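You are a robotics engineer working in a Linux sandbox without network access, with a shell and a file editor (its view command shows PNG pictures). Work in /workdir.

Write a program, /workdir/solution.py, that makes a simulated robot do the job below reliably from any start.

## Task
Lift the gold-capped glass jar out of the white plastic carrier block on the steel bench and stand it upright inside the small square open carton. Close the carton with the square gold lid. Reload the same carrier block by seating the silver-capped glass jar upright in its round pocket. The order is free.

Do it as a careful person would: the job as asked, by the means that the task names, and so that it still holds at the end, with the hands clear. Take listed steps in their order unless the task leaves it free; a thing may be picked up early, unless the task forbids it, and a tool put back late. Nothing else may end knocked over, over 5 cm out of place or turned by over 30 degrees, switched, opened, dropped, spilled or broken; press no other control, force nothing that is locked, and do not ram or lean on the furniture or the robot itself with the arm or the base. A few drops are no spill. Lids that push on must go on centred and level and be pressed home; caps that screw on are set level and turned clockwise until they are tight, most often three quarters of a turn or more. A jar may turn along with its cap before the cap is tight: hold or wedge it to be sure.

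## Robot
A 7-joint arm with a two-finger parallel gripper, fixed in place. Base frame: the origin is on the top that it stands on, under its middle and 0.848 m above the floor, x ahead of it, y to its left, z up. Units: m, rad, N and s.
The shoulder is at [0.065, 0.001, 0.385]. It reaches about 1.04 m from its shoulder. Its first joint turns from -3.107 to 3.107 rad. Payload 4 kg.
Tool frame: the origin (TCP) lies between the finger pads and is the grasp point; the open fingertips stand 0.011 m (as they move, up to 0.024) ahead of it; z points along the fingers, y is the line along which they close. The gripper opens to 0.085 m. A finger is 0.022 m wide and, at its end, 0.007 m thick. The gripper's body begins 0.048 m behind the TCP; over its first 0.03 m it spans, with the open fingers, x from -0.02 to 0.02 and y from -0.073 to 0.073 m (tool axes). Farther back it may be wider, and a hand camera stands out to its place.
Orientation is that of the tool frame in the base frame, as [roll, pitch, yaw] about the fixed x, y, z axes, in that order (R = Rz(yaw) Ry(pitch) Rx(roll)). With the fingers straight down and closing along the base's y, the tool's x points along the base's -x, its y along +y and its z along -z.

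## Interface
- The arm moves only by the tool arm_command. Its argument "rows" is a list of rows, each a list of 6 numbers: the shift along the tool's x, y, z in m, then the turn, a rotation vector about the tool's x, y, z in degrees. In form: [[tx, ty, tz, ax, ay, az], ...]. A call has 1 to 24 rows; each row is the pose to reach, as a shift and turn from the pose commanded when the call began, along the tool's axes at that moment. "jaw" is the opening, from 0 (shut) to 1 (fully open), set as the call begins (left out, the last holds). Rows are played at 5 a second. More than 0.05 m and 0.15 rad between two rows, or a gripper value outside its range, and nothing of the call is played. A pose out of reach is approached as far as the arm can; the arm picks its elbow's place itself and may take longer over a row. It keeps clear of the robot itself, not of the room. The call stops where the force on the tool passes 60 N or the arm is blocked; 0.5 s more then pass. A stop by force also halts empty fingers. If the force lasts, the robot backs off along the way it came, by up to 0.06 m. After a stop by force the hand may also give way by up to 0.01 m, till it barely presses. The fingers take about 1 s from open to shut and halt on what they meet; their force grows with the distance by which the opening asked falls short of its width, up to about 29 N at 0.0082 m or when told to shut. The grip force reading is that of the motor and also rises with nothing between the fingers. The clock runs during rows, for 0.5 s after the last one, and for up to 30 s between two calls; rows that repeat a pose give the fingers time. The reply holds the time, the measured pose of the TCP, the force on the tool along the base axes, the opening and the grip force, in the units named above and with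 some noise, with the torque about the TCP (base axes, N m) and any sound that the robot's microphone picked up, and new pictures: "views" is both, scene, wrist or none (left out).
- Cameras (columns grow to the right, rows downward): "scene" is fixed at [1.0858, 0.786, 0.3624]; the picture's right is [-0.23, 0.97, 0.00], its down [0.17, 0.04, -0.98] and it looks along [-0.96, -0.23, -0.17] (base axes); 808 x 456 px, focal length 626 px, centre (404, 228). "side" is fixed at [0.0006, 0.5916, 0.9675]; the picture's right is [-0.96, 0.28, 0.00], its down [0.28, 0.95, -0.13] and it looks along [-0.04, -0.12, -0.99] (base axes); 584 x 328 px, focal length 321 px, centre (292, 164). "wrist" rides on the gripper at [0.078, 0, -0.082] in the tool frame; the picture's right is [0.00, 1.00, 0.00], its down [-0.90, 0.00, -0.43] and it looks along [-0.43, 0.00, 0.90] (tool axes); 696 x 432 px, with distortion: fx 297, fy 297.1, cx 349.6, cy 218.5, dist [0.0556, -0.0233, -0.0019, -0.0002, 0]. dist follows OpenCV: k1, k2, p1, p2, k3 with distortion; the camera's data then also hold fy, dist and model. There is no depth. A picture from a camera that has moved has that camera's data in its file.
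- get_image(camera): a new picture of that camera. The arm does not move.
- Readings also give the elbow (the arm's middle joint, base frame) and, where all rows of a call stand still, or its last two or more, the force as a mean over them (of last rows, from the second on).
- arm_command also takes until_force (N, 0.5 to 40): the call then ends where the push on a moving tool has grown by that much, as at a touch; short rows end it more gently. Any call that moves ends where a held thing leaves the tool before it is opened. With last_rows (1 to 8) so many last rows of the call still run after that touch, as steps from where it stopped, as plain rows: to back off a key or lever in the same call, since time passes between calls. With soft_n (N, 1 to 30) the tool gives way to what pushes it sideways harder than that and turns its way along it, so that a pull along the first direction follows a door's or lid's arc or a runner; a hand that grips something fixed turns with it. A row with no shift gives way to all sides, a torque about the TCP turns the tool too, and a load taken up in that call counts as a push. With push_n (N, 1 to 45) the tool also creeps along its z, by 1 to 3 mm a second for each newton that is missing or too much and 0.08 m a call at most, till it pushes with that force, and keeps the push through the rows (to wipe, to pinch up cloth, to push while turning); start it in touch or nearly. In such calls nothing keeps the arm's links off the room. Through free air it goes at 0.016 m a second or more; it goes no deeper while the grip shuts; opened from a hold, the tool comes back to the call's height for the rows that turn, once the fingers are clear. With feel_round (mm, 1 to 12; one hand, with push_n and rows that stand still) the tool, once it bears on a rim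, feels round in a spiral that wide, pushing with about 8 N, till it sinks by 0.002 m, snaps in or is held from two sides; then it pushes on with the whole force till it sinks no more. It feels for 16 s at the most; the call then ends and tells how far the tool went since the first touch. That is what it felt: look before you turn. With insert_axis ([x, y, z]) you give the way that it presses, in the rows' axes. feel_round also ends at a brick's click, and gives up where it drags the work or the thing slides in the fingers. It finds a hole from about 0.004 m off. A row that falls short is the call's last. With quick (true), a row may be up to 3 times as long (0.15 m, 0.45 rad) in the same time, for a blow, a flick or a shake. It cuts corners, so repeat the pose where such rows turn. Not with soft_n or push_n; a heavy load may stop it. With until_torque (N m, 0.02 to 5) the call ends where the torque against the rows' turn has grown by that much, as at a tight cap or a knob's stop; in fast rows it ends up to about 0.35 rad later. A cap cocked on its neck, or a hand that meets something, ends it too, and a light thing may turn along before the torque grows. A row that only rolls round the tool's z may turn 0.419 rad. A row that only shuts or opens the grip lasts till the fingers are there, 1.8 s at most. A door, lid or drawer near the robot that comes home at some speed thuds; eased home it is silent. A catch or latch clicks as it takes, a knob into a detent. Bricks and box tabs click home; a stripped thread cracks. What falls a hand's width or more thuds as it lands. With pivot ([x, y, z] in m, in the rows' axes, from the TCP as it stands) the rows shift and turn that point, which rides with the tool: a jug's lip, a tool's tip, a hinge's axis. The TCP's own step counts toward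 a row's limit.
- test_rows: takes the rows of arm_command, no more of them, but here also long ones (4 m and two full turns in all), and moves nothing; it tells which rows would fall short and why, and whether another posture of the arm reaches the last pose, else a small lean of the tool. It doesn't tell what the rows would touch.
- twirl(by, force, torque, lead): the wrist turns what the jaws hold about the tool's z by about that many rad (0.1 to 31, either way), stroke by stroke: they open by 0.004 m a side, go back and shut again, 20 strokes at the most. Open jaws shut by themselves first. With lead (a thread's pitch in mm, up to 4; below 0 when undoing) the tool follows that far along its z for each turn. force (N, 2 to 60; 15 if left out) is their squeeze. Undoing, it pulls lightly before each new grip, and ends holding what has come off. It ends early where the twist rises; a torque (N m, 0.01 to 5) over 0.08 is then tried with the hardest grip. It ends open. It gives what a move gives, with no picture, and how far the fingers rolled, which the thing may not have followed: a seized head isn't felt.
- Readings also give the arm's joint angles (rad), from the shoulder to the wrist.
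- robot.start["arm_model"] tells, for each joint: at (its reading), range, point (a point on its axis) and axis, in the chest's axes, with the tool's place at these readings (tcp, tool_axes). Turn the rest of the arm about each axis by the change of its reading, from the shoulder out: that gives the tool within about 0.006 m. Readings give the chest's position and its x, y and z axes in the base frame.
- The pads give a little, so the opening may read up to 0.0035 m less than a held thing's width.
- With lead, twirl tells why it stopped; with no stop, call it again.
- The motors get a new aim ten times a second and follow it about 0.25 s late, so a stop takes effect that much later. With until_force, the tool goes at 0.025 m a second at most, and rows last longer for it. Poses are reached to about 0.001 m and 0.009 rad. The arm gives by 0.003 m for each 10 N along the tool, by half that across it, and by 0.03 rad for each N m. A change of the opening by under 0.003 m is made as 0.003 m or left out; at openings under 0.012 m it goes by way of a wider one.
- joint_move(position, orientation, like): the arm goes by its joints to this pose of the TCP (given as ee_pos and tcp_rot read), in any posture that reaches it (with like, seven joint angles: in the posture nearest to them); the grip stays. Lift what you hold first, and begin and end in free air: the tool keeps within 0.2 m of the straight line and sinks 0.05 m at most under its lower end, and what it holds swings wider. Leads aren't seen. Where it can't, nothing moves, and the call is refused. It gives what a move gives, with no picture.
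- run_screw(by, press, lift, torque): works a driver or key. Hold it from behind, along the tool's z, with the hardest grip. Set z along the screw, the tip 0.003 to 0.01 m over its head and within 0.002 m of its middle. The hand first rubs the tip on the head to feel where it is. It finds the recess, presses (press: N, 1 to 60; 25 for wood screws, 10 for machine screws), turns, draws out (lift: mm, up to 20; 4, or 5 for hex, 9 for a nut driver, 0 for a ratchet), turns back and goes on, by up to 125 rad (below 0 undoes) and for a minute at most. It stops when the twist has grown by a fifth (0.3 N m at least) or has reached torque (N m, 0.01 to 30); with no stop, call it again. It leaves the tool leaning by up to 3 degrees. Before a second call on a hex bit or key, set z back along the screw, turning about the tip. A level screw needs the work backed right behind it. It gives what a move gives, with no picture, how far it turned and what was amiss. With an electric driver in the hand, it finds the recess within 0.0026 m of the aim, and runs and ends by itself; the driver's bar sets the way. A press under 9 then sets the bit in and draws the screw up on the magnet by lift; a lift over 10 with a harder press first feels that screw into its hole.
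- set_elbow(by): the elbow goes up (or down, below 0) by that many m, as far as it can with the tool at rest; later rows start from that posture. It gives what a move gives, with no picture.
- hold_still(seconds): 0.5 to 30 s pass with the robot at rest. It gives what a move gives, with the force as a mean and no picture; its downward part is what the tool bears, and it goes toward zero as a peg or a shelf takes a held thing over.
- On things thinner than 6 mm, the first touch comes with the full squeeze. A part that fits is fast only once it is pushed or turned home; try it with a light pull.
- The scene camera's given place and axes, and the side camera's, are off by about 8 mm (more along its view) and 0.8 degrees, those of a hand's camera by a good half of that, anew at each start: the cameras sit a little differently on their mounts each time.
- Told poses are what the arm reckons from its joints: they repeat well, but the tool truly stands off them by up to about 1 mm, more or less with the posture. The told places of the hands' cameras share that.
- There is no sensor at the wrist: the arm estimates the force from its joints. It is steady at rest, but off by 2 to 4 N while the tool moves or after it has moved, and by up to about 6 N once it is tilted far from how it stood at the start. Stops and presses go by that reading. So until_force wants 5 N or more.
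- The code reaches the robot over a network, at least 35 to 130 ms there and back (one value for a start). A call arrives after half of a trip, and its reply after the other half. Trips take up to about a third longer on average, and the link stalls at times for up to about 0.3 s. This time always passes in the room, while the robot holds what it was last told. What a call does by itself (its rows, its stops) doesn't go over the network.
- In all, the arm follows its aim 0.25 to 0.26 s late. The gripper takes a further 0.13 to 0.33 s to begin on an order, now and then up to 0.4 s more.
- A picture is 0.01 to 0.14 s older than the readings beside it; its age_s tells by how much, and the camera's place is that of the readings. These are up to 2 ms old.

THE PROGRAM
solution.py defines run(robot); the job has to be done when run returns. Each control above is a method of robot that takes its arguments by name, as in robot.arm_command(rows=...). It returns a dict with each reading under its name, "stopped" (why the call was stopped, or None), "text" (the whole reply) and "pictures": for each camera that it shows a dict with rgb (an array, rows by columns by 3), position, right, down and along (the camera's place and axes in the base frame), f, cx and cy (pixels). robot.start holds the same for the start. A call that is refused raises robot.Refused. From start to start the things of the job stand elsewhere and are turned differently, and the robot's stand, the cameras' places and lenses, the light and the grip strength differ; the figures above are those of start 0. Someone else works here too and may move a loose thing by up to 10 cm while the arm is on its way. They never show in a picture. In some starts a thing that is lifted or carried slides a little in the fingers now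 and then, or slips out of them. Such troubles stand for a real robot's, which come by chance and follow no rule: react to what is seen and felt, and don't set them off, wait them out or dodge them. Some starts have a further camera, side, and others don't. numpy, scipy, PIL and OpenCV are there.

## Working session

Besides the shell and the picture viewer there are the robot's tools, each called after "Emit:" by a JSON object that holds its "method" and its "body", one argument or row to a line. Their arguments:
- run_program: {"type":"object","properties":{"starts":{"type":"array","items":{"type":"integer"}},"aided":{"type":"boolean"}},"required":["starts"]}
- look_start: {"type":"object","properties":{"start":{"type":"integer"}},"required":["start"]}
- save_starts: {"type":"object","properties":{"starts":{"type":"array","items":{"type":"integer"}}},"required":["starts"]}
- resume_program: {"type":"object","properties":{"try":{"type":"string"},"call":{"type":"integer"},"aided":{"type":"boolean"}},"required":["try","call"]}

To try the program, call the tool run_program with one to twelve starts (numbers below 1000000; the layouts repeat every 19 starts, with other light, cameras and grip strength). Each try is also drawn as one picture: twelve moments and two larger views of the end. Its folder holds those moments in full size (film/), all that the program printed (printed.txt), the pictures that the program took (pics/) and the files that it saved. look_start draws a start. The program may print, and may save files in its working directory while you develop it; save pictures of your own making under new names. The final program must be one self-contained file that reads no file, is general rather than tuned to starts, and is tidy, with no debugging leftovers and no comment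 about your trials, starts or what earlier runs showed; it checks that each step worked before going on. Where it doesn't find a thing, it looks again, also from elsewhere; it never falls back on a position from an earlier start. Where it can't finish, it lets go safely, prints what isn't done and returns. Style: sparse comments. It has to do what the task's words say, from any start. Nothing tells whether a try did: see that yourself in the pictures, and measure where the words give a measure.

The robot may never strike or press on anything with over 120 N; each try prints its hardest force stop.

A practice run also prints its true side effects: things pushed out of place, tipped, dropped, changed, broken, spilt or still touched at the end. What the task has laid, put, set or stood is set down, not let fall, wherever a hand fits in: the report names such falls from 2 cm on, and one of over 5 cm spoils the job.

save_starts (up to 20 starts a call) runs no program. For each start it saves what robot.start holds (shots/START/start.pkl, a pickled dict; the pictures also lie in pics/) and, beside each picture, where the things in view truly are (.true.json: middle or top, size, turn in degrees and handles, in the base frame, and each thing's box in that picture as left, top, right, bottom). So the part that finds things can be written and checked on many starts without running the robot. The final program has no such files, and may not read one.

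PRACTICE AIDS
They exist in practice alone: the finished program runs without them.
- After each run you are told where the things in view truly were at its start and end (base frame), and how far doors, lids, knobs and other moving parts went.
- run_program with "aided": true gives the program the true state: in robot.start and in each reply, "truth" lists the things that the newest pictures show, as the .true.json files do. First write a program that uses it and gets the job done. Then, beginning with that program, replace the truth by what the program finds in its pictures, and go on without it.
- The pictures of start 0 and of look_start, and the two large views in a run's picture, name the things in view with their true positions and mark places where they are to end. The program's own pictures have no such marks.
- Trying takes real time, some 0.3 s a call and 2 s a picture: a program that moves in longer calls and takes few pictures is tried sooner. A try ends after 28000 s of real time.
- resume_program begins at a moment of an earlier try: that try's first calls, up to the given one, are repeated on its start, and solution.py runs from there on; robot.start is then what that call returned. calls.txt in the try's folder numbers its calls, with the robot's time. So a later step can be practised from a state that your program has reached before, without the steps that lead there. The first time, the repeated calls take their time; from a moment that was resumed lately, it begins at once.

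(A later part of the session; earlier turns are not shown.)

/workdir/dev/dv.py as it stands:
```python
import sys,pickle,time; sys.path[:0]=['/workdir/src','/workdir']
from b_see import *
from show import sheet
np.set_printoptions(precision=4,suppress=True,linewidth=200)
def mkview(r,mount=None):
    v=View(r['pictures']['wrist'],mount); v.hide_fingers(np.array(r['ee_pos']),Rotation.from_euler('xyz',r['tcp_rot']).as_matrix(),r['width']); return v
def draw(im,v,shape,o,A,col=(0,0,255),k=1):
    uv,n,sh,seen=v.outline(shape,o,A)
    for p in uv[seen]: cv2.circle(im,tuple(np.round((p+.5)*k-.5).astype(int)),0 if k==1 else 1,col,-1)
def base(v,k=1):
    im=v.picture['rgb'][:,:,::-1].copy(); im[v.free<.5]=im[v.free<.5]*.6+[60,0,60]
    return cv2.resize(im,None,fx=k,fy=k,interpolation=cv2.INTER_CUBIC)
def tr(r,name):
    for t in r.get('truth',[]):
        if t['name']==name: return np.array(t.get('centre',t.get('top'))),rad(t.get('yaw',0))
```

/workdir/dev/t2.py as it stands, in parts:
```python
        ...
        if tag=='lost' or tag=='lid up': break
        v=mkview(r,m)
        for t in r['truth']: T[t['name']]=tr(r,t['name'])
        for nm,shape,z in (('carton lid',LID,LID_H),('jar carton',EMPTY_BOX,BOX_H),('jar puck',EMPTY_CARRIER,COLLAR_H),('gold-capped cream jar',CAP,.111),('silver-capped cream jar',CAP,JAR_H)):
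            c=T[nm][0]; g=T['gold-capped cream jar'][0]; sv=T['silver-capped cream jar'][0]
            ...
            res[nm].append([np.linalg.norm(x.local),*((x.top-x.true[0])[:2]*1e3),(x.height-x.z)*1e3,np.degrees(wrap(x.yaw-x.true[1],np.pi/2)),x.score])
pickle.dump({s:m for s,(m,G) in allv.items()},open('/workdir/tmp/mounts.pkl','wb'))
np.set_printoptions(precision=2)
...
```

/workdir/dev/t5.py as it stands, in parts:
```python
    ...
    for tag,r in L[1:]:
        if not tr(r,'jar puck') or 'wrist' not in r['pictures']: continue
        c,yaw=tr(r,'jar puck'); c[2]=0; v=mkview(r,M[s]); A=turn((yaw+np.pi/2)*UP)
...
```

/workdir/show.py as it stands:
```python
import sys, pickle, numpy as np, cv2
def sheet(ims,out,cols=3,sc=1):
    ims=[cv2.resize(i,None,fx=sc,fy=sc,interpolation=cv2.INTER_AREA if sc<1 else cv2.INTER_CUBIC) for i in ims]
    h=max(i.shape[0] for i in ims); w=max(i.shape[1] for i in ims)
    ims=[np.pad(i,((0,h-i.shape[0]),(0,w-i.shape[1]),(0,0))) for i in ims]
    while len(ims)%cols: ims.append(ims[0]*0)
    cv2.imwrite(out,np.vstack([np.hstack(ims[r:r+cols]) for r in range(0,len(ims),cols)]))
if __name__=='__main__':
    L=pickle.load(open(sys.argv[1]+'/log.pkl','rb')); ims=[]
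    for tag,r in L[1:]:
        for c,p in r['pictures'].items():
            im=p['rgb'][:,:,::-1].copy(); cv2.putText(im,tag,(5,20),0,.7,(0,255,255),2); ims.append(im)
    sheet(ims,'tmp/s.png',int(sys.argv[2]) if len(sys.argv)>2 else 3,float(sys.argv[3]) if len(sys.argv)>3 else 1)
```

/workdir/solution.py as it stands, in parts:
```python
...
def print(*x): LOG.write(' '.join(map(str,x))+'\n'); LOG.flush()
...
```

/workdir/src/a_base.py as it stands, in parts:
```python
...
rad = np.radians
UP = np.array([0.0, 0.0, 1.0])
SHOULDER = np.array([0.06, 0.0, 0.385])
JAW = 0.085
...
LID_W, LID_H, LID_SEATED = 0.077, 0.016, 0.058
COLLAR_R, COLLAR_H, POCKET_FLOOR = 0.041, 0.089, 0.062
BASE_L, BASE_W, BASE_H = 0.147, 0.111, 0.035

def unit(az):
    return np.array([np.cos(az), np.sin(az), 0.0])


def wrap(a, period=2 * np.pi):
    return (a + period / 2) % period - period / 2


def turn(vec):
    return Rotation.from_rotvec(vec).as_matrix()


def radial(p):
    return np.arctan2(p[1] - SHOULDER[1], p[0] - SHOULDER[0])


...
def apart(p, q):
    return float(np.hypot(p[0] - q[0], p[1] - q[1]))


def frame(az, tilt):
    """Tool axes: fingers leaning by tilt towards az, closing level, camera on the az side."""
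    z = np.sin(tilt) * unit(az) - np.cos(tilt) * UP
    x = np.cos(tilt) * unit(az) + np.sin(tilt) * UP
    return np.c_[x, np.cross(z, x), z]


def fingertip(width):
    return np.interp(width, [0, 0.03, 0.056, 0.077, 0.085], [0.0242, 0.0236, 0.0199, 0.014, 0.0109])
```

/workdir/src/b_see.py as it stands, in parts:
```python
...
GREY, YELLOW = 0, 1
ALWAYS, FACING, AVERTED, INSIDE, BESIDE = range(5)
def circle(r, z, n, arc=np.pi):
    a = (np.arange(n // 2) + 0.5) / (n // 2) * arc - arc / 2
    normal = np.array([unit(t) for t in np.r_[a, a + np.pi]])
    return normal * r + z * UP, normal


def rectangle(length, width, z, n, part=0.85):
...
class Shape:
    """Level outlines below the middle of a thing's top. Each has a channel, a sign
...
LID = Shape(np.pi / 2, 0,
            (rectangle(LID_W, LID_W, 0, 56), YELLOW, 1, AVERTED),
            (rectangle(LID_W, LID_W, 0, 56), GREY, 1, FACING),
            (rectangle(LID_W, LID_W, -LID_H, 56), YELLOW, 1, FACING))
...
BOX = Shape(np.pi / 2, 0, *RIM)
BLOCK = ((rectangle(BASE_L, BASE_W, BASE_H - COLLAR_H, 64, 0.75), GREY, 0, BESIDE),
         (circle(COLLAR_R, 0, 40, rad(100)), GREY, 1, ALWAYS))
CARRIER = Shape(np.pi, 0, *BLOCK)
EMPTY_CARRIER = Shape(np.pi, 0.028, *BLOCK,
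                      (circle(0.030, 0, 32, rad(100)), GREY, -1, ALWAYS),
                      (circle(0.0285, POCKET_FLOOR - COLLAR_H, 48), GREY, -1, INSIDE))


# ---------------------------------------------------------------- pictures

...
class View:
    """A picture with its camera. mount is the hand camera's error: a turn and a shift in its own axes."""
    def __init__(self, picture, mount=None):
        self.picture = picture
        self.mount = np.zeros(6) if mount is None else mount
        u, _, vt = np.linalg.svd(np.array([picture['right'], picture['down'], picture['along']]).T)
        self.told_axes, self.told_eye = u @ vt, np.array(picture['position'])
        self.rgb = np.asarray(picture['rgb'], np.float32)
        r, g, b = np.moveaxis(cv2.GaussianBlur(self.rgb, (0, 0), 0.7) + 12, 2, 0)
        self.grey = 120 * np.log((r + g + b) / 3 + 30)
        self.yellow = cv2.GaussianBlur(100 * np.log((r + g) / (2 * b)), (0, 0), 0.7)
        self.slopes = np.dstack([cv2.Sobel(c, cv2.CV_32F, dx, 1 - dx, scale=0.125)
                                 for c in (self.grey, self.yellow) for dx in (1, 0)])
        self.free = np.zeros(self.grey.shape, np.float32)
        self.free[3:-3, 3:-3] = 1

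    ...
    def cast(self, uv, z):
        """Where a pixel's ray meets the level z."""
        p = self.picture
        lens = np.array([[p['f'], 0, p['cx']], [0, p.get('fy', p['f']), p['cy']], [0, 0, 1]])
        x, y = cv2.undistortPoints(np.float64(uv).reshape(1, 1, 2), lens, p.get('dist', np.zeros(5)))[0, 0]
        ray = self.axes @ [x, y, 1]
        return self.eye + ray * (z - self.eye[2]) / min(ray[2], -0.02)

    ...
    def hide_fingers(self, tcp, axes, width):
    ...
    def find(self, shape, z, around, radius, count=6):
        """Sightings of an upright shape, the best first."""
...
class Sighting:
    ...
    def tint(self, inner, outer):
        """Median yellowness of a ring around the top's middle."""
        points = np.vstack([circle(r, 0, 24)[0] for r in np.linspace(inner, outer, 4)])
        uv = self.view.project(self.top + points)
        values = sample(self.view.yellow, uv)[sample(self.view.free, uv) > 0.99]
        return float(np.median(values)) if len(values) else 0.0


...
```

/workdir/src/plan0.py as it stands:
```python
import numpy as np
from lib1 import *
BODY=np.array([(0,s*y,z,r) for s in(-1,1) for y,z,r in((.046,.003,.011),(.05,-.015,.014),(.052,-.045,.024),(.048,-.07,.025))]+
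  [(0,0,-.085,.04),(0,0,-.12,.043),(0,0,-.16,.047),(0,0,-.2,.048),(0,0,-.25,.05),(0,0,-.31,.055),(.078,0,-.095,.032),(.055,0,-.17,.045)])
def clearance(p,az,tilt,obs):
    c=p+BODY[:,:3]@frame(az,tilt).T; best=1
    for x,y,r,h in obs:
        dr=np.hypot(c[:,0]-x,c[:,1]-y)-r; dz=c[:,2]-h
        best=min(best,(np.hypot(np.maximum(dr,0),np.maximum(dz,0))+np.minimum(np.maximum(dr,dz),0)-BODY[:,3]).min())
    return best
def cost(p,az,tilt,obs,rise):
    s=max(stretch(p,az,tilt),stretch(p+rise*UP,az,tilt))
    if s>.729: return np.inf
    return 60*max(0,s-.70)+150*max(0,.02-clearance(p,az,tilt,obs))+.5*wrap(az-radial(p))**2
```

```bash
cd /workdir && python3 - <<'E'
s=open('src/b_see.py').read()
s=s.replace('''BLOCK = ((rectangle(BASE_L, BASE_W, BASE_H - COLLAR_H, 64, 0.75), GREY, 0, BESIDE),
         (circle(COLLAR_R, 0, 40, rad(100)), GREY, 1, ALWAYS))
CARRIER = Shape(np.pi, 0, *BLOCK)
''','''BLOCK = ((rectangle(BASE_L - 0.0015, BASE_W - 0.0015, BASE_H - COLLAR_H, 80, 0.75), GREY, 0, BESIDE),)
LOADED_CARRIER = Shape(np.pi, 0, *BLOCK,
                       (circle(COLLAR_R, 0, 24, rad(100)), GREY, 1, FACING),
                       (circle(0.0276, SEATED - COLLAR_H, 24), GREY, 0, ALWAYS),
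                       (circle(0.0245, SEATED - COLLAR_H, 24), GREY, 0, ALWAYS))
''')
s=s.replace('''                      (circle(0.030, 0, 32, rad(100)), GREY, -1, ALWAYS),
                      (circle(0.0285, POCKET''','''                      (circle(COLLAR_R, 0, 40, rad(100)), GREY, 1, ALWAYS),
                      (circle(0.0297, 0, 32, rad(100)), GREY, -1, ALWAYS),
                      (circle(0.0286, POCKET''')
open('src/b_see.py','w').write(s)
s=open('src/a_base.py').read()
s=s.replace("COLLAR_R, COLLAR_H, POCKET_FLOOR = 0.041, 0.089, 0.062","COLLAR_R, COLLAR_H, POCKET_FLOOR, SEATED = 0.0405, 0.089, 0.062, 0.111").replace("0.147, 0.111, 0.035","0.147, 0.111, 0.038")
open('src/a_base.py','w').write(s)
E
cd dev; cat > t6.py <<'E'
from dv import *
import json
for s in range(19):
    r=pickle.load(open(f'/workdir/shots/{s}/start.pkl','rb')); p=r['pictures']['wrist']; R=Rotation.from_euler('xyz',r['tcp_rot']).as_matrix()
    T={t['name']:t for c in('scene','wrist','side') for t in (lambda j:j if isinstance(j,list) else j.get('things',j))(json.load(open(f'/workdir/shots/{s}/pics/000_{c}.true.json')))}
    v=View(r['pictures']['scene']); t0=time.time()
    y=v.yellow-np.median(v.yellow); n,lab,st,cen=cv2.connectedComponentsWithStats((y>20).astype(np.uint8)); out=[]
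    for k in np.argsort(-st[:,4])[1:12]:
        c=v.cast(cen[k],LID_H/2)
        if st[k,4]<60 or not .25<apart(c,SHOULDER)<1.1: continue
        f=v.find(LID,LID_H,c,.06,2)
        if f: out.append((round(f[0].score,2),round(f[0].tint(0.005,.03)-np.median(v.yellow)),round(apart(f[0].top,T['carton lid']['centre']),3)))
    g=lambda n:np.array(T[n]['centre'])
    print(s,R.T@(p['position']-r['ee_pos']),sorted(out)[::-1][:3],'%.1f'%(time.time()-t0),'| lid',g('carton lid')[:2],T['carton lid']['yaw'],'box',g('jar carton')[:2],T['jar carton']['yaw'],'puck',g('jar puck')[:2])
E
python3 t6.py | sed 's/np.float64//g'
```

```text
0 [ 0.0776 -0.0007 -0.0831] [(0.95, 41, 0.01), (0.71, 12, 0.431), (0.32, 10, 0.291)] 0.3 | lid [0.164 0.729] -97.0 box [0.016 0.744] -5.0 puck [0.025 0.5  ]
1 [ 0.0771  0.0008 -0.0833] [(0.69, 39, 0.01), (0.34, 3, 0.481)] 0.1 | lid [0.14  0.664] -15.0 box [0.04  0.854] -143.0 puck [0.025 0.5  ]Traceback (most recent call last):
  File "/workdir/dev/t6.py", line 14, in <module>
    print(s,R.T@(p['position']-r['ee_pos']),sorted(out)[::-1][:3],'%.1f'%(time.time()-t0),'| lid',g('carton lid')[:2],T['carton lid']['yaw'],'box',g('jar carton')[:2],T['jar carton']['yaw'],'puck',g('jar puck')[:2])
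                                                                                                                                                                                                     ~^^^^^^^^^^^^
  File "/workdir/dev/t6.py", line 13, in <lambda>
    g=lambda n:np.array(T[n]['centre'])
                        ~^^^
KeyError: 'jar puck'
```

```bash
cd /workdir/dev; python3 - <<'E'
s=open('t6.py').read()
s=s.replace("g('jar puck')[:2])","g('gold-capped cream jar')[:2]); LAY[s]=(g('carton lid'),T['carton lid']['yaw'],g('jar carton'),T['jar carton']['yaw'],g('gold-capped cream jar'),g('silver-capped cream jar'),T['gold-capped cream jar']['yaw'],r['ee_pos'])").replace("import json","import json; LAY={}")+"pickle.dump(LAY,open('/workdir/tmp/lay.pkl','wb'))\n"
open('t6.py','w').write(s)
E
python3 t6.py | sed 's/np.float64//g'
```

```text
Traceback (most recent call last):
  File "/workdir/dev/t6.py", line 14, in <module>
    print(s,R.T@(p['position']-r['ee_pos']),sorted(out)[::-1][:3],'%.1f'%(time.time()-t0),'| lid',g('carton lid')[:2],T['carton lid']['yaw'],'box',g('jar carton')[:2],T['jar carton']['yaw'],'puck',g('gold-capped cream jar')[:2]); LAY[s]=(g('carton lid'),T['carton lid']['yaw'],g('jar carton'),T['jar carton']['yaw'],g('gold-capped cream jar'),g('silver-capped cream jar'),T['gold-capped cream jar']['yaw'],r['ee_pos'])
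                                                                                                                                                                                                     ~^^^^^^^^^^^^^^^^^^^^^^^^^
  File "/workdir/dev/t6.py", line 13, in <lambda>
    g=lambda n:np.array(T[n]['centre'])
                        ~^^^
KeyError: 'gold-capped cream jar'
```

```bash
cd /workdir/dev; python3 -c "
import json
for s in (0,2):
  print([t['name'] for c in ('scene','side') for t in json.load(open(f'/workdir/shots/{s}/pics/000_{c}.true.json'))['things']])" 2>&1 | tail -3; head -c 300 /workdir/shots/2/pics/000_scene.true.json
```

```text
['gift box', 'carton lid', 'jar carton', 'silver-capped cream jar', 'puck', 'jar cap', 'jar puck', 'gift box', 'carton lid', 'jar carton', 'silver-capped cream jar', 'puck', 'jar cap', 'jar puck']
['gold-capped cream jar', 'gift box', 'carton lid', 'jar carton', 'silver-capped cream jar', 'puck', 'press lever', 'press ram', 'capper button', 'outfeed start button', 'check scale', 'check scale tare button', 'counter reset button', 'outfeed stop button', 'jar cap', 'jar cap', 'gold-capped cream jar', 'gift box', 'carton lid', 'jar carton', 'silver-capped cream jar', 'puck', 'press lever', 'press ram', 'capper button', 'outfeed start button', 'check scale', 'check scale tare button', 'counter reset button', 'outfeed stop button', 'jar cap', 'jar cap']
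{"time_s": 0.0, "things": [{"name": "gold-capped cream jar", "centre": [0.025, 0.5, 0.083], "size": [0.054, 0.054, 0.041], "yaw": -90.0, "tilt": 0, "foot_top_z": [0.062, 0.103], "box": [364, 333, 410, 344]}, {"name": "gift box", "top": [0.044, 0.722, 0.003], "size": [0.062, 0.062], "yaw": -170.0}, {
```

```bash
cd /workdir/dev; sed -i "s/g('gold-capped cream jar')/np.array(T['puck']['top'])/g; s/T\['gold-capped cream jar'\]/T['puck']/" t6.py; python3 t6.py | sed 's/np.float64//g'; python3 -c "
import json
for t in json.load(open(f'/workdir/shots/2/pics/000_side.true.json'))['things']:
  if t['name'][:2] in('pr','ca','ou','ch','co'): print({k:v for k,v in t.items() if k!='box'})"
```

```text
0 [ 0.0776 -0.0007 -0.0831] [(0.95, 41, 0.01), (0.71, 12, 0.431), (0.32, 10, 0.291)] 0.3 | lid [0.164 0.729] -97.0 box [0.016 0.744] -5.0 puck [0.025 0.5  ]
1 [ 0.0771  0.0008 -0.0833] [(0.69, 39, 0.01), (0.34, 3, 0.481)] 0.1 | lid [0.14  0.664] -15.0 box [0.04  0.854] -143.0 puck [0.025 0.5  ]
2 [ 0.0776 -0.0001 -0.0834] [(0.81, 39, 0.014), (0.5, 11, 0.422), (0.32, 3, 0.691)] 0.2 | lid [0.185 0.755] 39.0 box [0.044 0.722] -170.0 puck [0.025 0.5  ]
3 [ 0.0774  0.0005 -0.0836] [(0.82, 37, 0.015), (0.47, 9, 0.57), (0.25, 18, 0.358)] 0.1 | lid [0.152 0.848] 9.0 box [-0.016  0.704] -127.0 puck [0.025 0.5  ]
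4 [ 0.0767  0.001  -0.0832] [(0.95, 38, 0.009), (0.31, 3, 0.857)] 0.1 | lid [ 0.969 -0.142] 80.0 box [0.833 0.026] 46.0 puck [ 0.55  -0.025]
5 [ 0.0762  0.0004 -0.0833] [(0.85, 37, 0.009), (0.39, 68, 0.375), (0.36, 2, 0.568)] 0.2 | lid [0.209 0.721] -112.0 box [-0.018  0.762] 155.0 puck [0.025 0.5  ]
6 [ 0.0764  0.0006 -0.0835] [(0.87, 37, 0.071), (0.54, 64, 0.547), (0.32, 35, 0.876)] 0.1 | lid [0.23  0.881] -133.0 box [0.07 0.79] -176.0 puck [0.025 0.5  ]
7 [ 0.0774 -0.0007 -0.0835] [(0.94, 39, 0.013), (0.79, 15, 0.463), (0.32, 12, 0.33)] 0.2 | lid [0.147 0.715] 57.0 box [0.041 0.582] -74.0 puck [0.025 0.45 ]
8 [ 0.0775  0.0008 -0.0836] [(0.98, 41, 0.029), (0.92, 100, 0.694)] 0.1 | lid [0.19  0.883] 22.0 box [0.04  0.872] 63.0 puck [0.025 0.55 ]
9 [ 0.0768  0.0005 -0.0835] [(0.68, 42, 0.018), (0.44, 8, 0.505), (0.37, 3, 0.669)] 0.1 | lid [0.198 0.747] 145.0 box [0.059 0.755] -139.0 puck [0.025 0.5  ]
10 [ 0.0779  0.0001 -0.0835] [(0.98, 40, 0.013), (0.3, 19, 0.383)] 0.1 | lid [0.21  0.643] -173.0 box [-0.008  0.623] -79.0 puck [0.025 0.5  ]
11 [ 0.0777  0.0006 -0.0837] [(0.95, 39, 0.018), (0.6, 11, 0.385), (0.5, 35, 0.739)] 0.2 | lid [0.249 0.698] 18.0 box [0.09  0.765] 16.0 puck [0.025 0.5  ]
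12 [ 0.0774 -0.0005 -0.0835] [(0.85, 37, 0.02), (0.58, 8, 0.446), (0.43, -1, 1.044)] 0.2 | lid [0.233 0.762] 136.0 box [0.089 0.817] -70.0 puck [0.025 0.55 ]
13 [ 0.0758 -0.0001 -0.0832] [(0.96, 38, 0.014), (0.42, 10, 0.367), (0.29, 3, 0.877)] 0.2 | lid [0.247 0.687] -1.0 box [0.032 0.687] -20.0 puck [0.025 0.5  ]
14 [ 0.0778  0.0003 -0.0835] [(0.96, 39, 0.024), (0.52, 71, 0.438), (0.24, 23, 0.672)] 0.1 | lid [0.139 0.692] -150.0 box [0.101 0.82 ] 83.0 puck [0.025 0.5  ]
15 [ 0.0777  0.0005 -0.0835] [(0.87, 37, 0.013), (0.41, 8, 0.551), (0.26, 36, 0.839)] 0.1 | lid [0.197 0.865] 152.0 box [0.012 0.788] 77.0 puck [0.025 0.45 ]
16 [ 0.0761 -0.0002 -0.0837] [(0.98, 41, 0.012), (0.29, 17, 0.436)] 0.1 | lid [0.145 0.763] -163.0 box [0.003 0.77 ] -63.0 puck [0.025 0.45 ]
17 [ 0.0774 -0.0006 -0.0835] [(0.97, 41, 0.022), (0.3, 18, 0.559)] 0.1 | lid [0.197 0.872] -170.0 box [0.061 0.75 ] 173.0 puck [0.025 0.5  ]
18 [ 0.0769  0.0006 -0.0833] [(0.95, 41, 0.012), (0.56, 81, 0.91), (0.54, 20, 0.303)] 0.2 | lid [ 0.738 -0.256] -138.0 box [ 0.972 -0.032] 134.0 puck [ 0.55  -0.025]
{'name': 'carton lid', 'centre': [0.185, 0.755, 0.008], 'size': [0.077, 0.077, 0.016], 'yaw': 39.0, 'tilt': 0, 'foot_top_z': [0.0, 0.016]}
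{'name': 'press lever', 'centre': [0.455, 0.322, 0.302], 'handles': [[0.427, 0.322, 0.379]], 'moves': 'turns', 'axis': [0.0, -1.0, 0.0], 'pivot': [0.49, 0.322, 0.205], 'now': -0.0, 'shut_open': [0.0, 90.0]}
{'name': 'press ram', 'centre': [0.46, 0.36, 0.185], 'moves': 'slides', 'axis': [0.0, 0.0, -1.0], 'now': -0.0, 'shut_open': [0.0, 0.056]}
{'name': 'capper button', 'centre': [0.29, 0.185, 0.068], 'moves': 'slides', 'axis': [0.0, 0.0, -1.0], 'now': -0.0, 'shut_open': [0.0, 0.003]}
{'name': 'outfeed start button', 'centre': [0.205, 0.18, 0.068], 'moves': 'slides', 'axis': [0.0, 0.0, -1.0], 'now': -0.0, 'shut_open': [0.0, 0.003]}
{'name': 'check scale', 'centre': [0.265, 0.345, 0.009], 'size': [0.17, 0.22, 0.018], 'yaw': -90.0, 'tilt': 0, 'foot_top_z': [0.0, 0.018]}
{'name': 'check scale tare button', 'centre': [0.179, 0.29, 0.019], 'handles': [[0.179, 0.29, 0.021]], 'moves': 'slides', 'axis': [0.0, 0.0, -1.0], 'now': -0.0, 'shut_open': [0.0, 0.002]}
{'name': 'counter reset button', 'centre': [0.29, 0.125, 0.068], 'moves': 'slides', 'axis': [0.0, 0.0, -1.0], 'now': -0.0, 'shut_open': [0.0, 0.003]}
{'name': 'outfeed stop button', 'centre': [0.205, 0.12, 0.068], 'moves': 'slides', 'axis': [0.0, 0.0, -1.0], 'now': -0.0, 'shut_open': [0.0, 0.003]}
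```

```bash
cd /workdir/dev; python3 - <<'E'
from dv import *
for s in (4,7):
    L=pickle.load(open(f'/workdir/runs/011_start{s}/log.pkl','rb')); o=[]
    for tag,r in L[:28]:
        p=r['pictures']['wrist']; R=Rotation.from_euler('xyz',r['tcp_rot']).as_matrix(); A=R.T@np.array([p['right'],p['down'],p['along']]).T
        if tag=='start': A0=A
        o.append([*(R.T@(p['position']-r['ee_pos'])*1e3),*(Rotation.from_matrix(A@A0.T).as_rotvec()*1e3),r['joint angles'][6]])
    o=np.array(o); np.set_printoptions(precision=1); print(s,o.mean(0),o.std(0)); 
    if s==4: print(o[::2].T)
E
sed -e "s/v=mkview(r,m)/r=fix(r,L[0][1]); v=mkview(r,m)/; s#tmp/mounts.pkl#tmp/m2.pkl#" t2.py | sed '2a def fix(r,s):\n    R0=Rotation.from_euler("xyz",s["tcp_rot"]).as_matrix(); R=Rotation.from_euler("xyz",r["tcp_rot"]).as_matrix(); q=s["pictures"]["wrist"]; p=dict(r["pictures"]["wrist"])\n    for k in ("right","down","along"): p[k]=R@R0.T@q[k]\n    p["position"]=r["ee_pos"]+R@R0.T@(q["position"]-s["ee_pos"]); return {**r,"pictures":{"wrist":p}}' > t2b.py; python3 t2b.py | tail -13; python3 t2.py | tail -13
```

```text
4 [ 77.4  -0.6 -83.2  -3.   -2.4  -0.1  -0.1] [0.3 0.4 0.3 0.9 0.8 0.6 0.6]
[[ 76.7  77.7  77.5  77.6  77.4  77.7  77.1  76.7  77.4  77.4  77.6  77.6  78.2  77.8]
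 [  1.   -0.5  -0.7  -0.8  -0.7  -0.7  -1.1  -1.   -0.7  -0.8  -0.9  -0.8  -0.6  -0.1]
 [-83.2 -83.2 -83.2 -83.6 -83.4 -83.4 -83.6 -83.6 -83.7 -83.5 -82.8 -83.2 -82.6 -82.8]
 [  0.   -2.7  -2.6  -2.5  -2.7  -2.6  -3.9  -4.4  -3.2  -3.3  -3.2  -3.1  -3.6  -2.8]
 [ -0.   -3.4  -3.6  -1.4  -1.8  -2.4  -1.9  -2.   -1.8  -1.2  -2.8  -2.7  -3.5  -2.9]
 [  0.    0.3   0.2   0.1   0.2  -0.1  -0.1  -0.6   0.6   0.2  -1.2  -1.4   0.9   0.5]
 [ -2.4   0.7  -0.2  -0.2  -0.1  -0.1  -0.1  -0.1  -0.2  -0.2  -0.3  -0.2   1.    0.9]]
7 [ 76.3  -0.5 -83.5   2.2   0.4  -0.   -0.5] [0.3 0.3 0.2 0.8 0.8 0.6 0.5]
carton lid 0 3 mean [ 0.14 -0.28 -0.19  0.31  0.27  0.96] sd [0.01 1.02 0.56 0.41 0.15 0.02] max 1.6417941423100268 minscore 0.93
carton lid 0.17 7 mean [ 0.24  0.52 -0.23  0.82  0.13  0.98] sd [0.03 1.42 0.37 0.65 0.32 0.01] max 3.4942868846373765 minscore 0.97
carton lid 0.3 18 mean [ 0.46  0.41 -0.18  0.06 -0.    0.98] sd [0.07 1.16 0.39 1.75 0.44 0.01] max 2.896029967513064 minscore 0.96
jar carton 0 2 mean [ 0.16 -0.17 -0.22  0.36 -0.19  0.91] sd [0.   0.73 0.04 0.79 0.42 0.01] max 0.9037469310625712 minscore 0.9
jar carton 0.17 8 mean [ 0.2  -0.12 -0.04 -0.85  0.02  0.94] sd [0.04 0.79 0.46 1.69 0.35 0.03] max 1.357019638613413 minscore 0.89
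jar carton 0.3 16 mean [ 0.4  -0.28 -0.48 -0.47  0.18  0.92] sd [0.08 1.26 0.88 1.58 0.45 0.06] max 3.639944563159761 minscore 0.73
gold-capped  0 6 mean [ 0.14  0.06 -0.16 -0.56  0.32  0.88] sd [0.   0.71 0.72 1.58 0.24 0.05] max 1.4904688712436935 minscore 0.8
gold-capped  0.17 8 mean [ 0.21  0.02 -0.27 -1.06  0.3   0.93] sd [0.03 0.55 0.37 1.2  0.22 0.04] max 1.0251021336590456 minscore 0.87
gold-capped  0.3 5 mean [ 0.49 -0.09 -0.26 -2.68  0.29  0.82] sd [0.01 0.65 0.57 2.79 0.25 0.04] max 1.1068080489590528 minscore 0.76
silver-cappe 0 5 mean [ 0.14 -0.23 -0.35 -1.29  0.38  0.85] sd [0.   0.52 0.85 1.1  0.23 0.09] max 2.0325719602585224 minscore 0.72
silver-cappe 0.17 11 mean [ 0.22 -0.29 -0.49  0.53  0.34  0.92] sd [0.05 0.64 0.53 2.88 0.24 0.08] max 1.648380889507528 minscore 0.71
silver-cappe 0.3 23 mean [ 0.39 -0.32 -0.46 -0.22  0.27  0.92] sd [0.08 1.03 0.99 2.73 0.23 0.06] max 4.199340489370096 minscore 0.81
jar puck 0 3 mean [ 0.15 -0.23 -0.15  0.36  0.01  0.92] sd [0.   0.39 0.32 0.17 0.11 0.02] max 0.6919330565772936 minscore 0.9
carton lid 0 3 mean [ 0.14 -0.26  0.09  0.07  0.32  0.96] sd [0.01 0.44 0.42 0.48 0.16 0.03] max 0.7395551305343084 minscore 0.92
carton lid 0.17 7 mean [ 0.24  0.2  -0.11  0.51  0.17  0.98] sd [0.03 1.2  0.55 0.69 0.31 0.01] max 2.4291831249543536 minscore 0.97
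carton lid 0.3 18 mean [ 0.46  0.18 -0.28 -0.03  0.02  0.98] sd [0.07 0.7  0.58 1.75 0.43 0.01] max 1.5465670403317366 minscore 0.96
jar carton 0 2 mean [ 0.16 -0.99 -0.67  0.22 -0.19  0.91] sd [0.   0.46 0.06 0.81 0.38 0.01] max 1.446208236121814 minscore 0.9
jar carton 0.17 8 mean [ 0.2  -0.41 -0.04 -0.93  0.08  0.94] sd [0.04 0.53 0.57 1.6  0.36 0.03] max 1.6030670778507186 minscore 0.89
jar carton 0.3 16 mean [ 0.4  -0.32 -0.54 -0.64  0.19  0.93] sd [0.08 0.92 0.75 1.62 0.45 0.03] max 2.537329823368892 minscore 0.87
gold-capped  0 6 mean [ 0.14 -0.16 -0.33  0.1   0.33  0.85] sd [0.   1.01 0.87 3.22 0.25 0.07] max 1.5951587830609348 minscore 0.75
gold-capped  0.17 8 mean [ 0.21 -0.03 -0.36 -1.07  0.29  0.93] sd [0.03 0.82 0.47 1.12 0.24 0.04] max 1.0914904034900406 minscore 0.87
gold-capped  0.3 4 mean [ 0.49 -0.25 -0.59 -2.94  0.19  0.82] sd [0.01 0.76 0.36 2.97 0.15 0.04] max 1.0647458580180722 minscore 0.77
silver-cappe 0 4 mean [ 0.14 -0.34 -0.84 -0.82  0.47  0.88] sd [0.   0.67 0.95 0.91 0.17 0.09] max 2.4168591349940094 minscore 0.73
silver-cappe 0.17 9 mean [ 0.22 -0.15 -0.25 -0.73  0.35  0.95] sd [0.05 1.1  0.52 1.67 0.27 0.04] max 2.32770171629082 minscore 0.88
silver-cappe 0.3 24 mean [ 0.39 -0.59 -0.37 -0.41  0.3   0.92] sd [0.08 1.08 0.8  2.54 0.24 0.06] max 2.5689543914632074 minscore 0.81
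jar puck 0 3 mean [ 0.15 -0.15 -0.19  0.42 -0.01  0.93] sd [0.   0.87 0.09 0.43 0.01 0.02] max 1.2868030263945736 minscore 0.9
```

```bash
cd /workdir
cat > src/c_arm.py <<'E'
from b_see import *  # build: drop

# ---------------------------------------------------------------- the arm


class Setback(Exception):
    """A step did not go as it should."""


class Slipped(Setback):
    """The held thing has left the fingers."""


class Pose:
    def __init__(self, p, az, tilt):
        self.p, self.tilt = np.array(p, float), tilt
        self.az = radial(p) + wrap(az - radial(p))
        self.axes = frame(az, tilt)

    def shifted(self, shift):
        return Pose(self.p + shift, self.az, self.tilt)

    def raised_to(self, z):
        return self.shifted(max(0, z - self.p[2]) * UP)

    def towards(self, goal, step):
        """Evenly spaced poses on the straight way to the goal."""
        swing = wrap(goal.az - radial(goal.p)) - wrap(self.az - radial(self.p)) + wrap(radial(goal.p) - radial(self.p))
        lean = goal.tilt - self.tilt
        n = int(np.ceil(max(1, np.linalg.norm(goal.p - self.p) / step, np.hypot(swing, lean) / 0.12)))
        return [Pose(self.p + f * (goal.p - self.p), self.az + f * swing, self.tilt + f * lean)
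                for f in np.arange(1, n + 1) / n]


def strain(p, axes):
    """Grows as the wrist comes too far from the shoulder or too near; infinite out of reach."""
    d = np.linalg.norm(p - 0.3095 * axes[:, 2] - SHOULDER, axis=-1)
    return np.where((d > 0.729) | (d < 0.26), np.inf, 40 * np.maximum(d - 0.70, 0) + 10 * np.maximum(0.34 - d, 0))


def hand_spheres(width):
    tip, y = fingertip(width), width / 2
    finger = [(0.007, y + 0.0035, tip - 0.004, 0.004), (-0.007, y + 0.0035, tip - 0.004, 0.004),
              (0, y + 0.005, tip - 0.016, 0.011), (0, y + 0.009, tip - 0.032, 0.014),
              (0, max(y + 0.01, 0.03), -0.045, 0.024), (0, 0.048, -0.07, 0.025)]
    body = [(0, 0, -0.085, 0.04), (0, 0, -0.12, 0.043), (0, 0, -0.16, 0.047), (0, 0, -0.2, 0.048),
            (0, 0, -0.25, 0.05), (0, 0, -0.31, 0.055), (0.078, 0, -0.095, 0.032), (0.055, 0, -0.17, 0.045)]
    return np.array([(x, side * y, z, r) for x, y, z, r in finger for side in (-1, 1)] + body)


def clearance(p, axes, spheres, blocks):
    """Least gap between the hand at p and upright blocks (x, y, yaw, half length, half width, rounding, height)."""
    c = p[..., None, :] + spheres[:, :3] @ axes.T
    gap = np.ones(c.shape[:-1])
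    for x, y, yaw, length, width, rounding, height in blocks:
        q = np.abs((c - [x, y, 0]) @ turn(yaw * UP))[..., :2] - [length, width]
        side = np.linalg.norm(np.maximum(q, 0), axis=-1) + np.minimum(q.max(-1), 0) - rounding
        above = c[..., 2] - height
        gap = np.minimum(gap, np.hypot(np.maximum(side, 0), np.maximum(above, 0))
                         + np.minimum(np.maximum(side, above), 0))
    return (gap - spheres[:, 3]).min(-1)


def lowest(pose, spheres):
    return (pose.p[2] + spheres[:, :3] @ pose.axes[2] - spheres[:, 3]).min()


class Arm:
    def __init__(self, robot):
        self.robot, self.reply = robot, robot.start
        self.mount = np.zeros(6)
        self.aim, self.aim_axes = self.tcp, self.axes

    @property
    def tcp(self):
        return np.array(self.reply['ee_pos'])

    @property
    def axes(self):
        return Rotation.from_euler('xyz', self.reply['tcp_rot']).as_matrix()

    @property
    def width(self):
        return self.reply['width']

    @property
    def pose(self):
        az = np.arctan2(-self.aim_axes[0, 1], self.aim_axes[1, 1]) + np.pi
        return Pose(self.aim, az, np.arctan2(self.aim_axes[:, 2] @ unit(az), -self.aim_axes[2, 2]))

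    def play(self, poses, **options):
        """Plays the poses and tells whether the arm was stopped on the way."""
        rows = [np.r_[(q.p - self.aim) @ self.aim_axes,
                      Rotation.from_matrix(self.aim_axes.T @ q.axes).as_rotvec(degrees=True)].tolist() for q in poses]
        self.reply = self.robot.arm_command(rows=rows, **options)
        stop, goal = self.reply['stopped'], poses[-1]
        note('  play', goal.p, np.degrees([goal.az, goal.tilt]).round(), (self.tcp - goal.p) * 1e3, self.reply['force'], self.width, self.reply['gripper_force'], stop or '', self.reply.get('sound', ''))  # dev
        short = np.linalg.norm(self.tcp - goal.p) > 0.006
        trust = 0 if stop or short else 0.5
        self.aim = self.tcp + trust * (goal.p - self.tcp)
        self.aim_axes = turn(trust * Rotation.from_matrix(goal.axes @ self.axes.T).as_rotvec()) @ self.axes
        if stop and 'left the tool' in stop:
            raise Slipped('the thing slipped out of the fingers')
        return bool(stop) or short

    def move(self, *goals, step=0.04, rest=0, **options):
        poses = []
        for here, goal in zip((self.pose,) + goals, goals):
            poses += here.towards(goal, step)
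        poses += poses[-1:] * rest
        for k in range(0, len(poses), 24):
            if self.play(poses[k:k + 24], **options):
                raise Setback('the arm did not get through')

    def still(self, seconds=0.6):
        self.reply = self.robot.hold_still(seconds=seconds)
        return np.array(self.reply.get('mean force', self.reply['force']))

    def feel(self, goal, force):
        """Moves slowly until something pushes back; gives the distance left to the goal."""
        way = goal.p - self.pose.p
        way /= np.linalg.norm(way) + 1e-9
        idle = self.still()
        for _ in range(6):
            poses = self.pose.towards(goal, 0.004)
            stopped = self.play(poses[:24], until_force=force)
            left = (goal.p - self.tcp) @ way
            if left < 0.001 or (not stopped and len(poses) <= 24):
                break
            if stopped and (idle - self.still()) @ way > 0.4 * force:
                break
        return max(left, 0)

    def jaw(self, width):
        self.play([self.pose], jaw=float(width / JAW))

    def look(self):
        self.play([self.pose] * 2, views='wrist')
        view = View(self.reply['pictures']['wrist'], self.mount)
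        view.hide_fingers(self.tcp, self.axes, self.width)
        return view
E
python3 - <<'E'
import sys; sys.path.insert(0,'/workdir/src')
from c_arm import *
for az,t in ((1,.3),(-2,.7),(3,-.3)):
    A=frame(az,t); a=np.arctan2(-A[0,1],A[1,1])+np.pi; print(wrap(a),np.arctan2(A[:,2]@unit(a),-A[2,2]))
E
grep -h -o "stopped[^;]*;[^\[]*" runs/*/printed.txt runs/*/log.txt | sed 's/[0-9.]\+/N/g' | sort | uniq -c | sort -rn | head; grep -h -i "sound\|heard" runs/*/printed.txt runs/*/log.txt | head -3; python3 - <<'E'
import pickle
L=pickle.load(open('/workdir/runs/011_start0/log.pkl','rb'))
for t,r in L:
    if t=='lost': print([k for k in r], r['stopped']); 
E
```

```text
1.0 0.3
-2.0 0.7
3.0 -0.29999999999999993
     22 stopped in row N: the force on the tool changed by as much as was asked; the commanded pose now lies on the row's line, as far along as the tool got q 
      4 stopped in row N: the force on the tool changed by as much as was asked; the commanded pose now lies on the row's line, as far along as the tool got
      3 stopped in row N: the held thing left the tool; the commanded pose is now the measured one
      2 stopped in row N: the held thing left the tool; the commanded pose is now the measured one q 
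['stopped', 'text', 'time_s', 'ee_pos', 'tcp_rot', 'force', 'mean force', 'moment', 'width', 'gripper_force', 'joint angles', 'elbow', "joints allow a turn about the tool's z of", 'chest position', 'chest axes', 'stopped in row 9', 'truth', 'pictures', 'taken'] None
['stopped', 'text', 'time_s', 'ee_pos', 'tcp_rot', 'force', 'mean force', 'moment', 'width', 'gripper_force', 'joint angles', 'elbow', 'chest position', 'chest axes', 'truth', 'pictures', 'taken'] None
['stopped', 'text', 'time_s', 'ee_pos', 'tcp_rot', 'force', 'mean force', 'moment', 'width', 'gripper_force', 'joint angles', 'elbow', 'chest position', 'chest axes', 'truth', 'pictures', 'taken'] None
['stopped', 'text', 'time_s', 'ee_pos', 'tcp_rot', 'force', 'mean force', 'moment', 'width', 'gripper_force', 'joint angles', 'elbow', "joints allow a turn about the tool's z of", 'chest position', 'chest axes', 'truth', 'pictures', 'taken'] None
```

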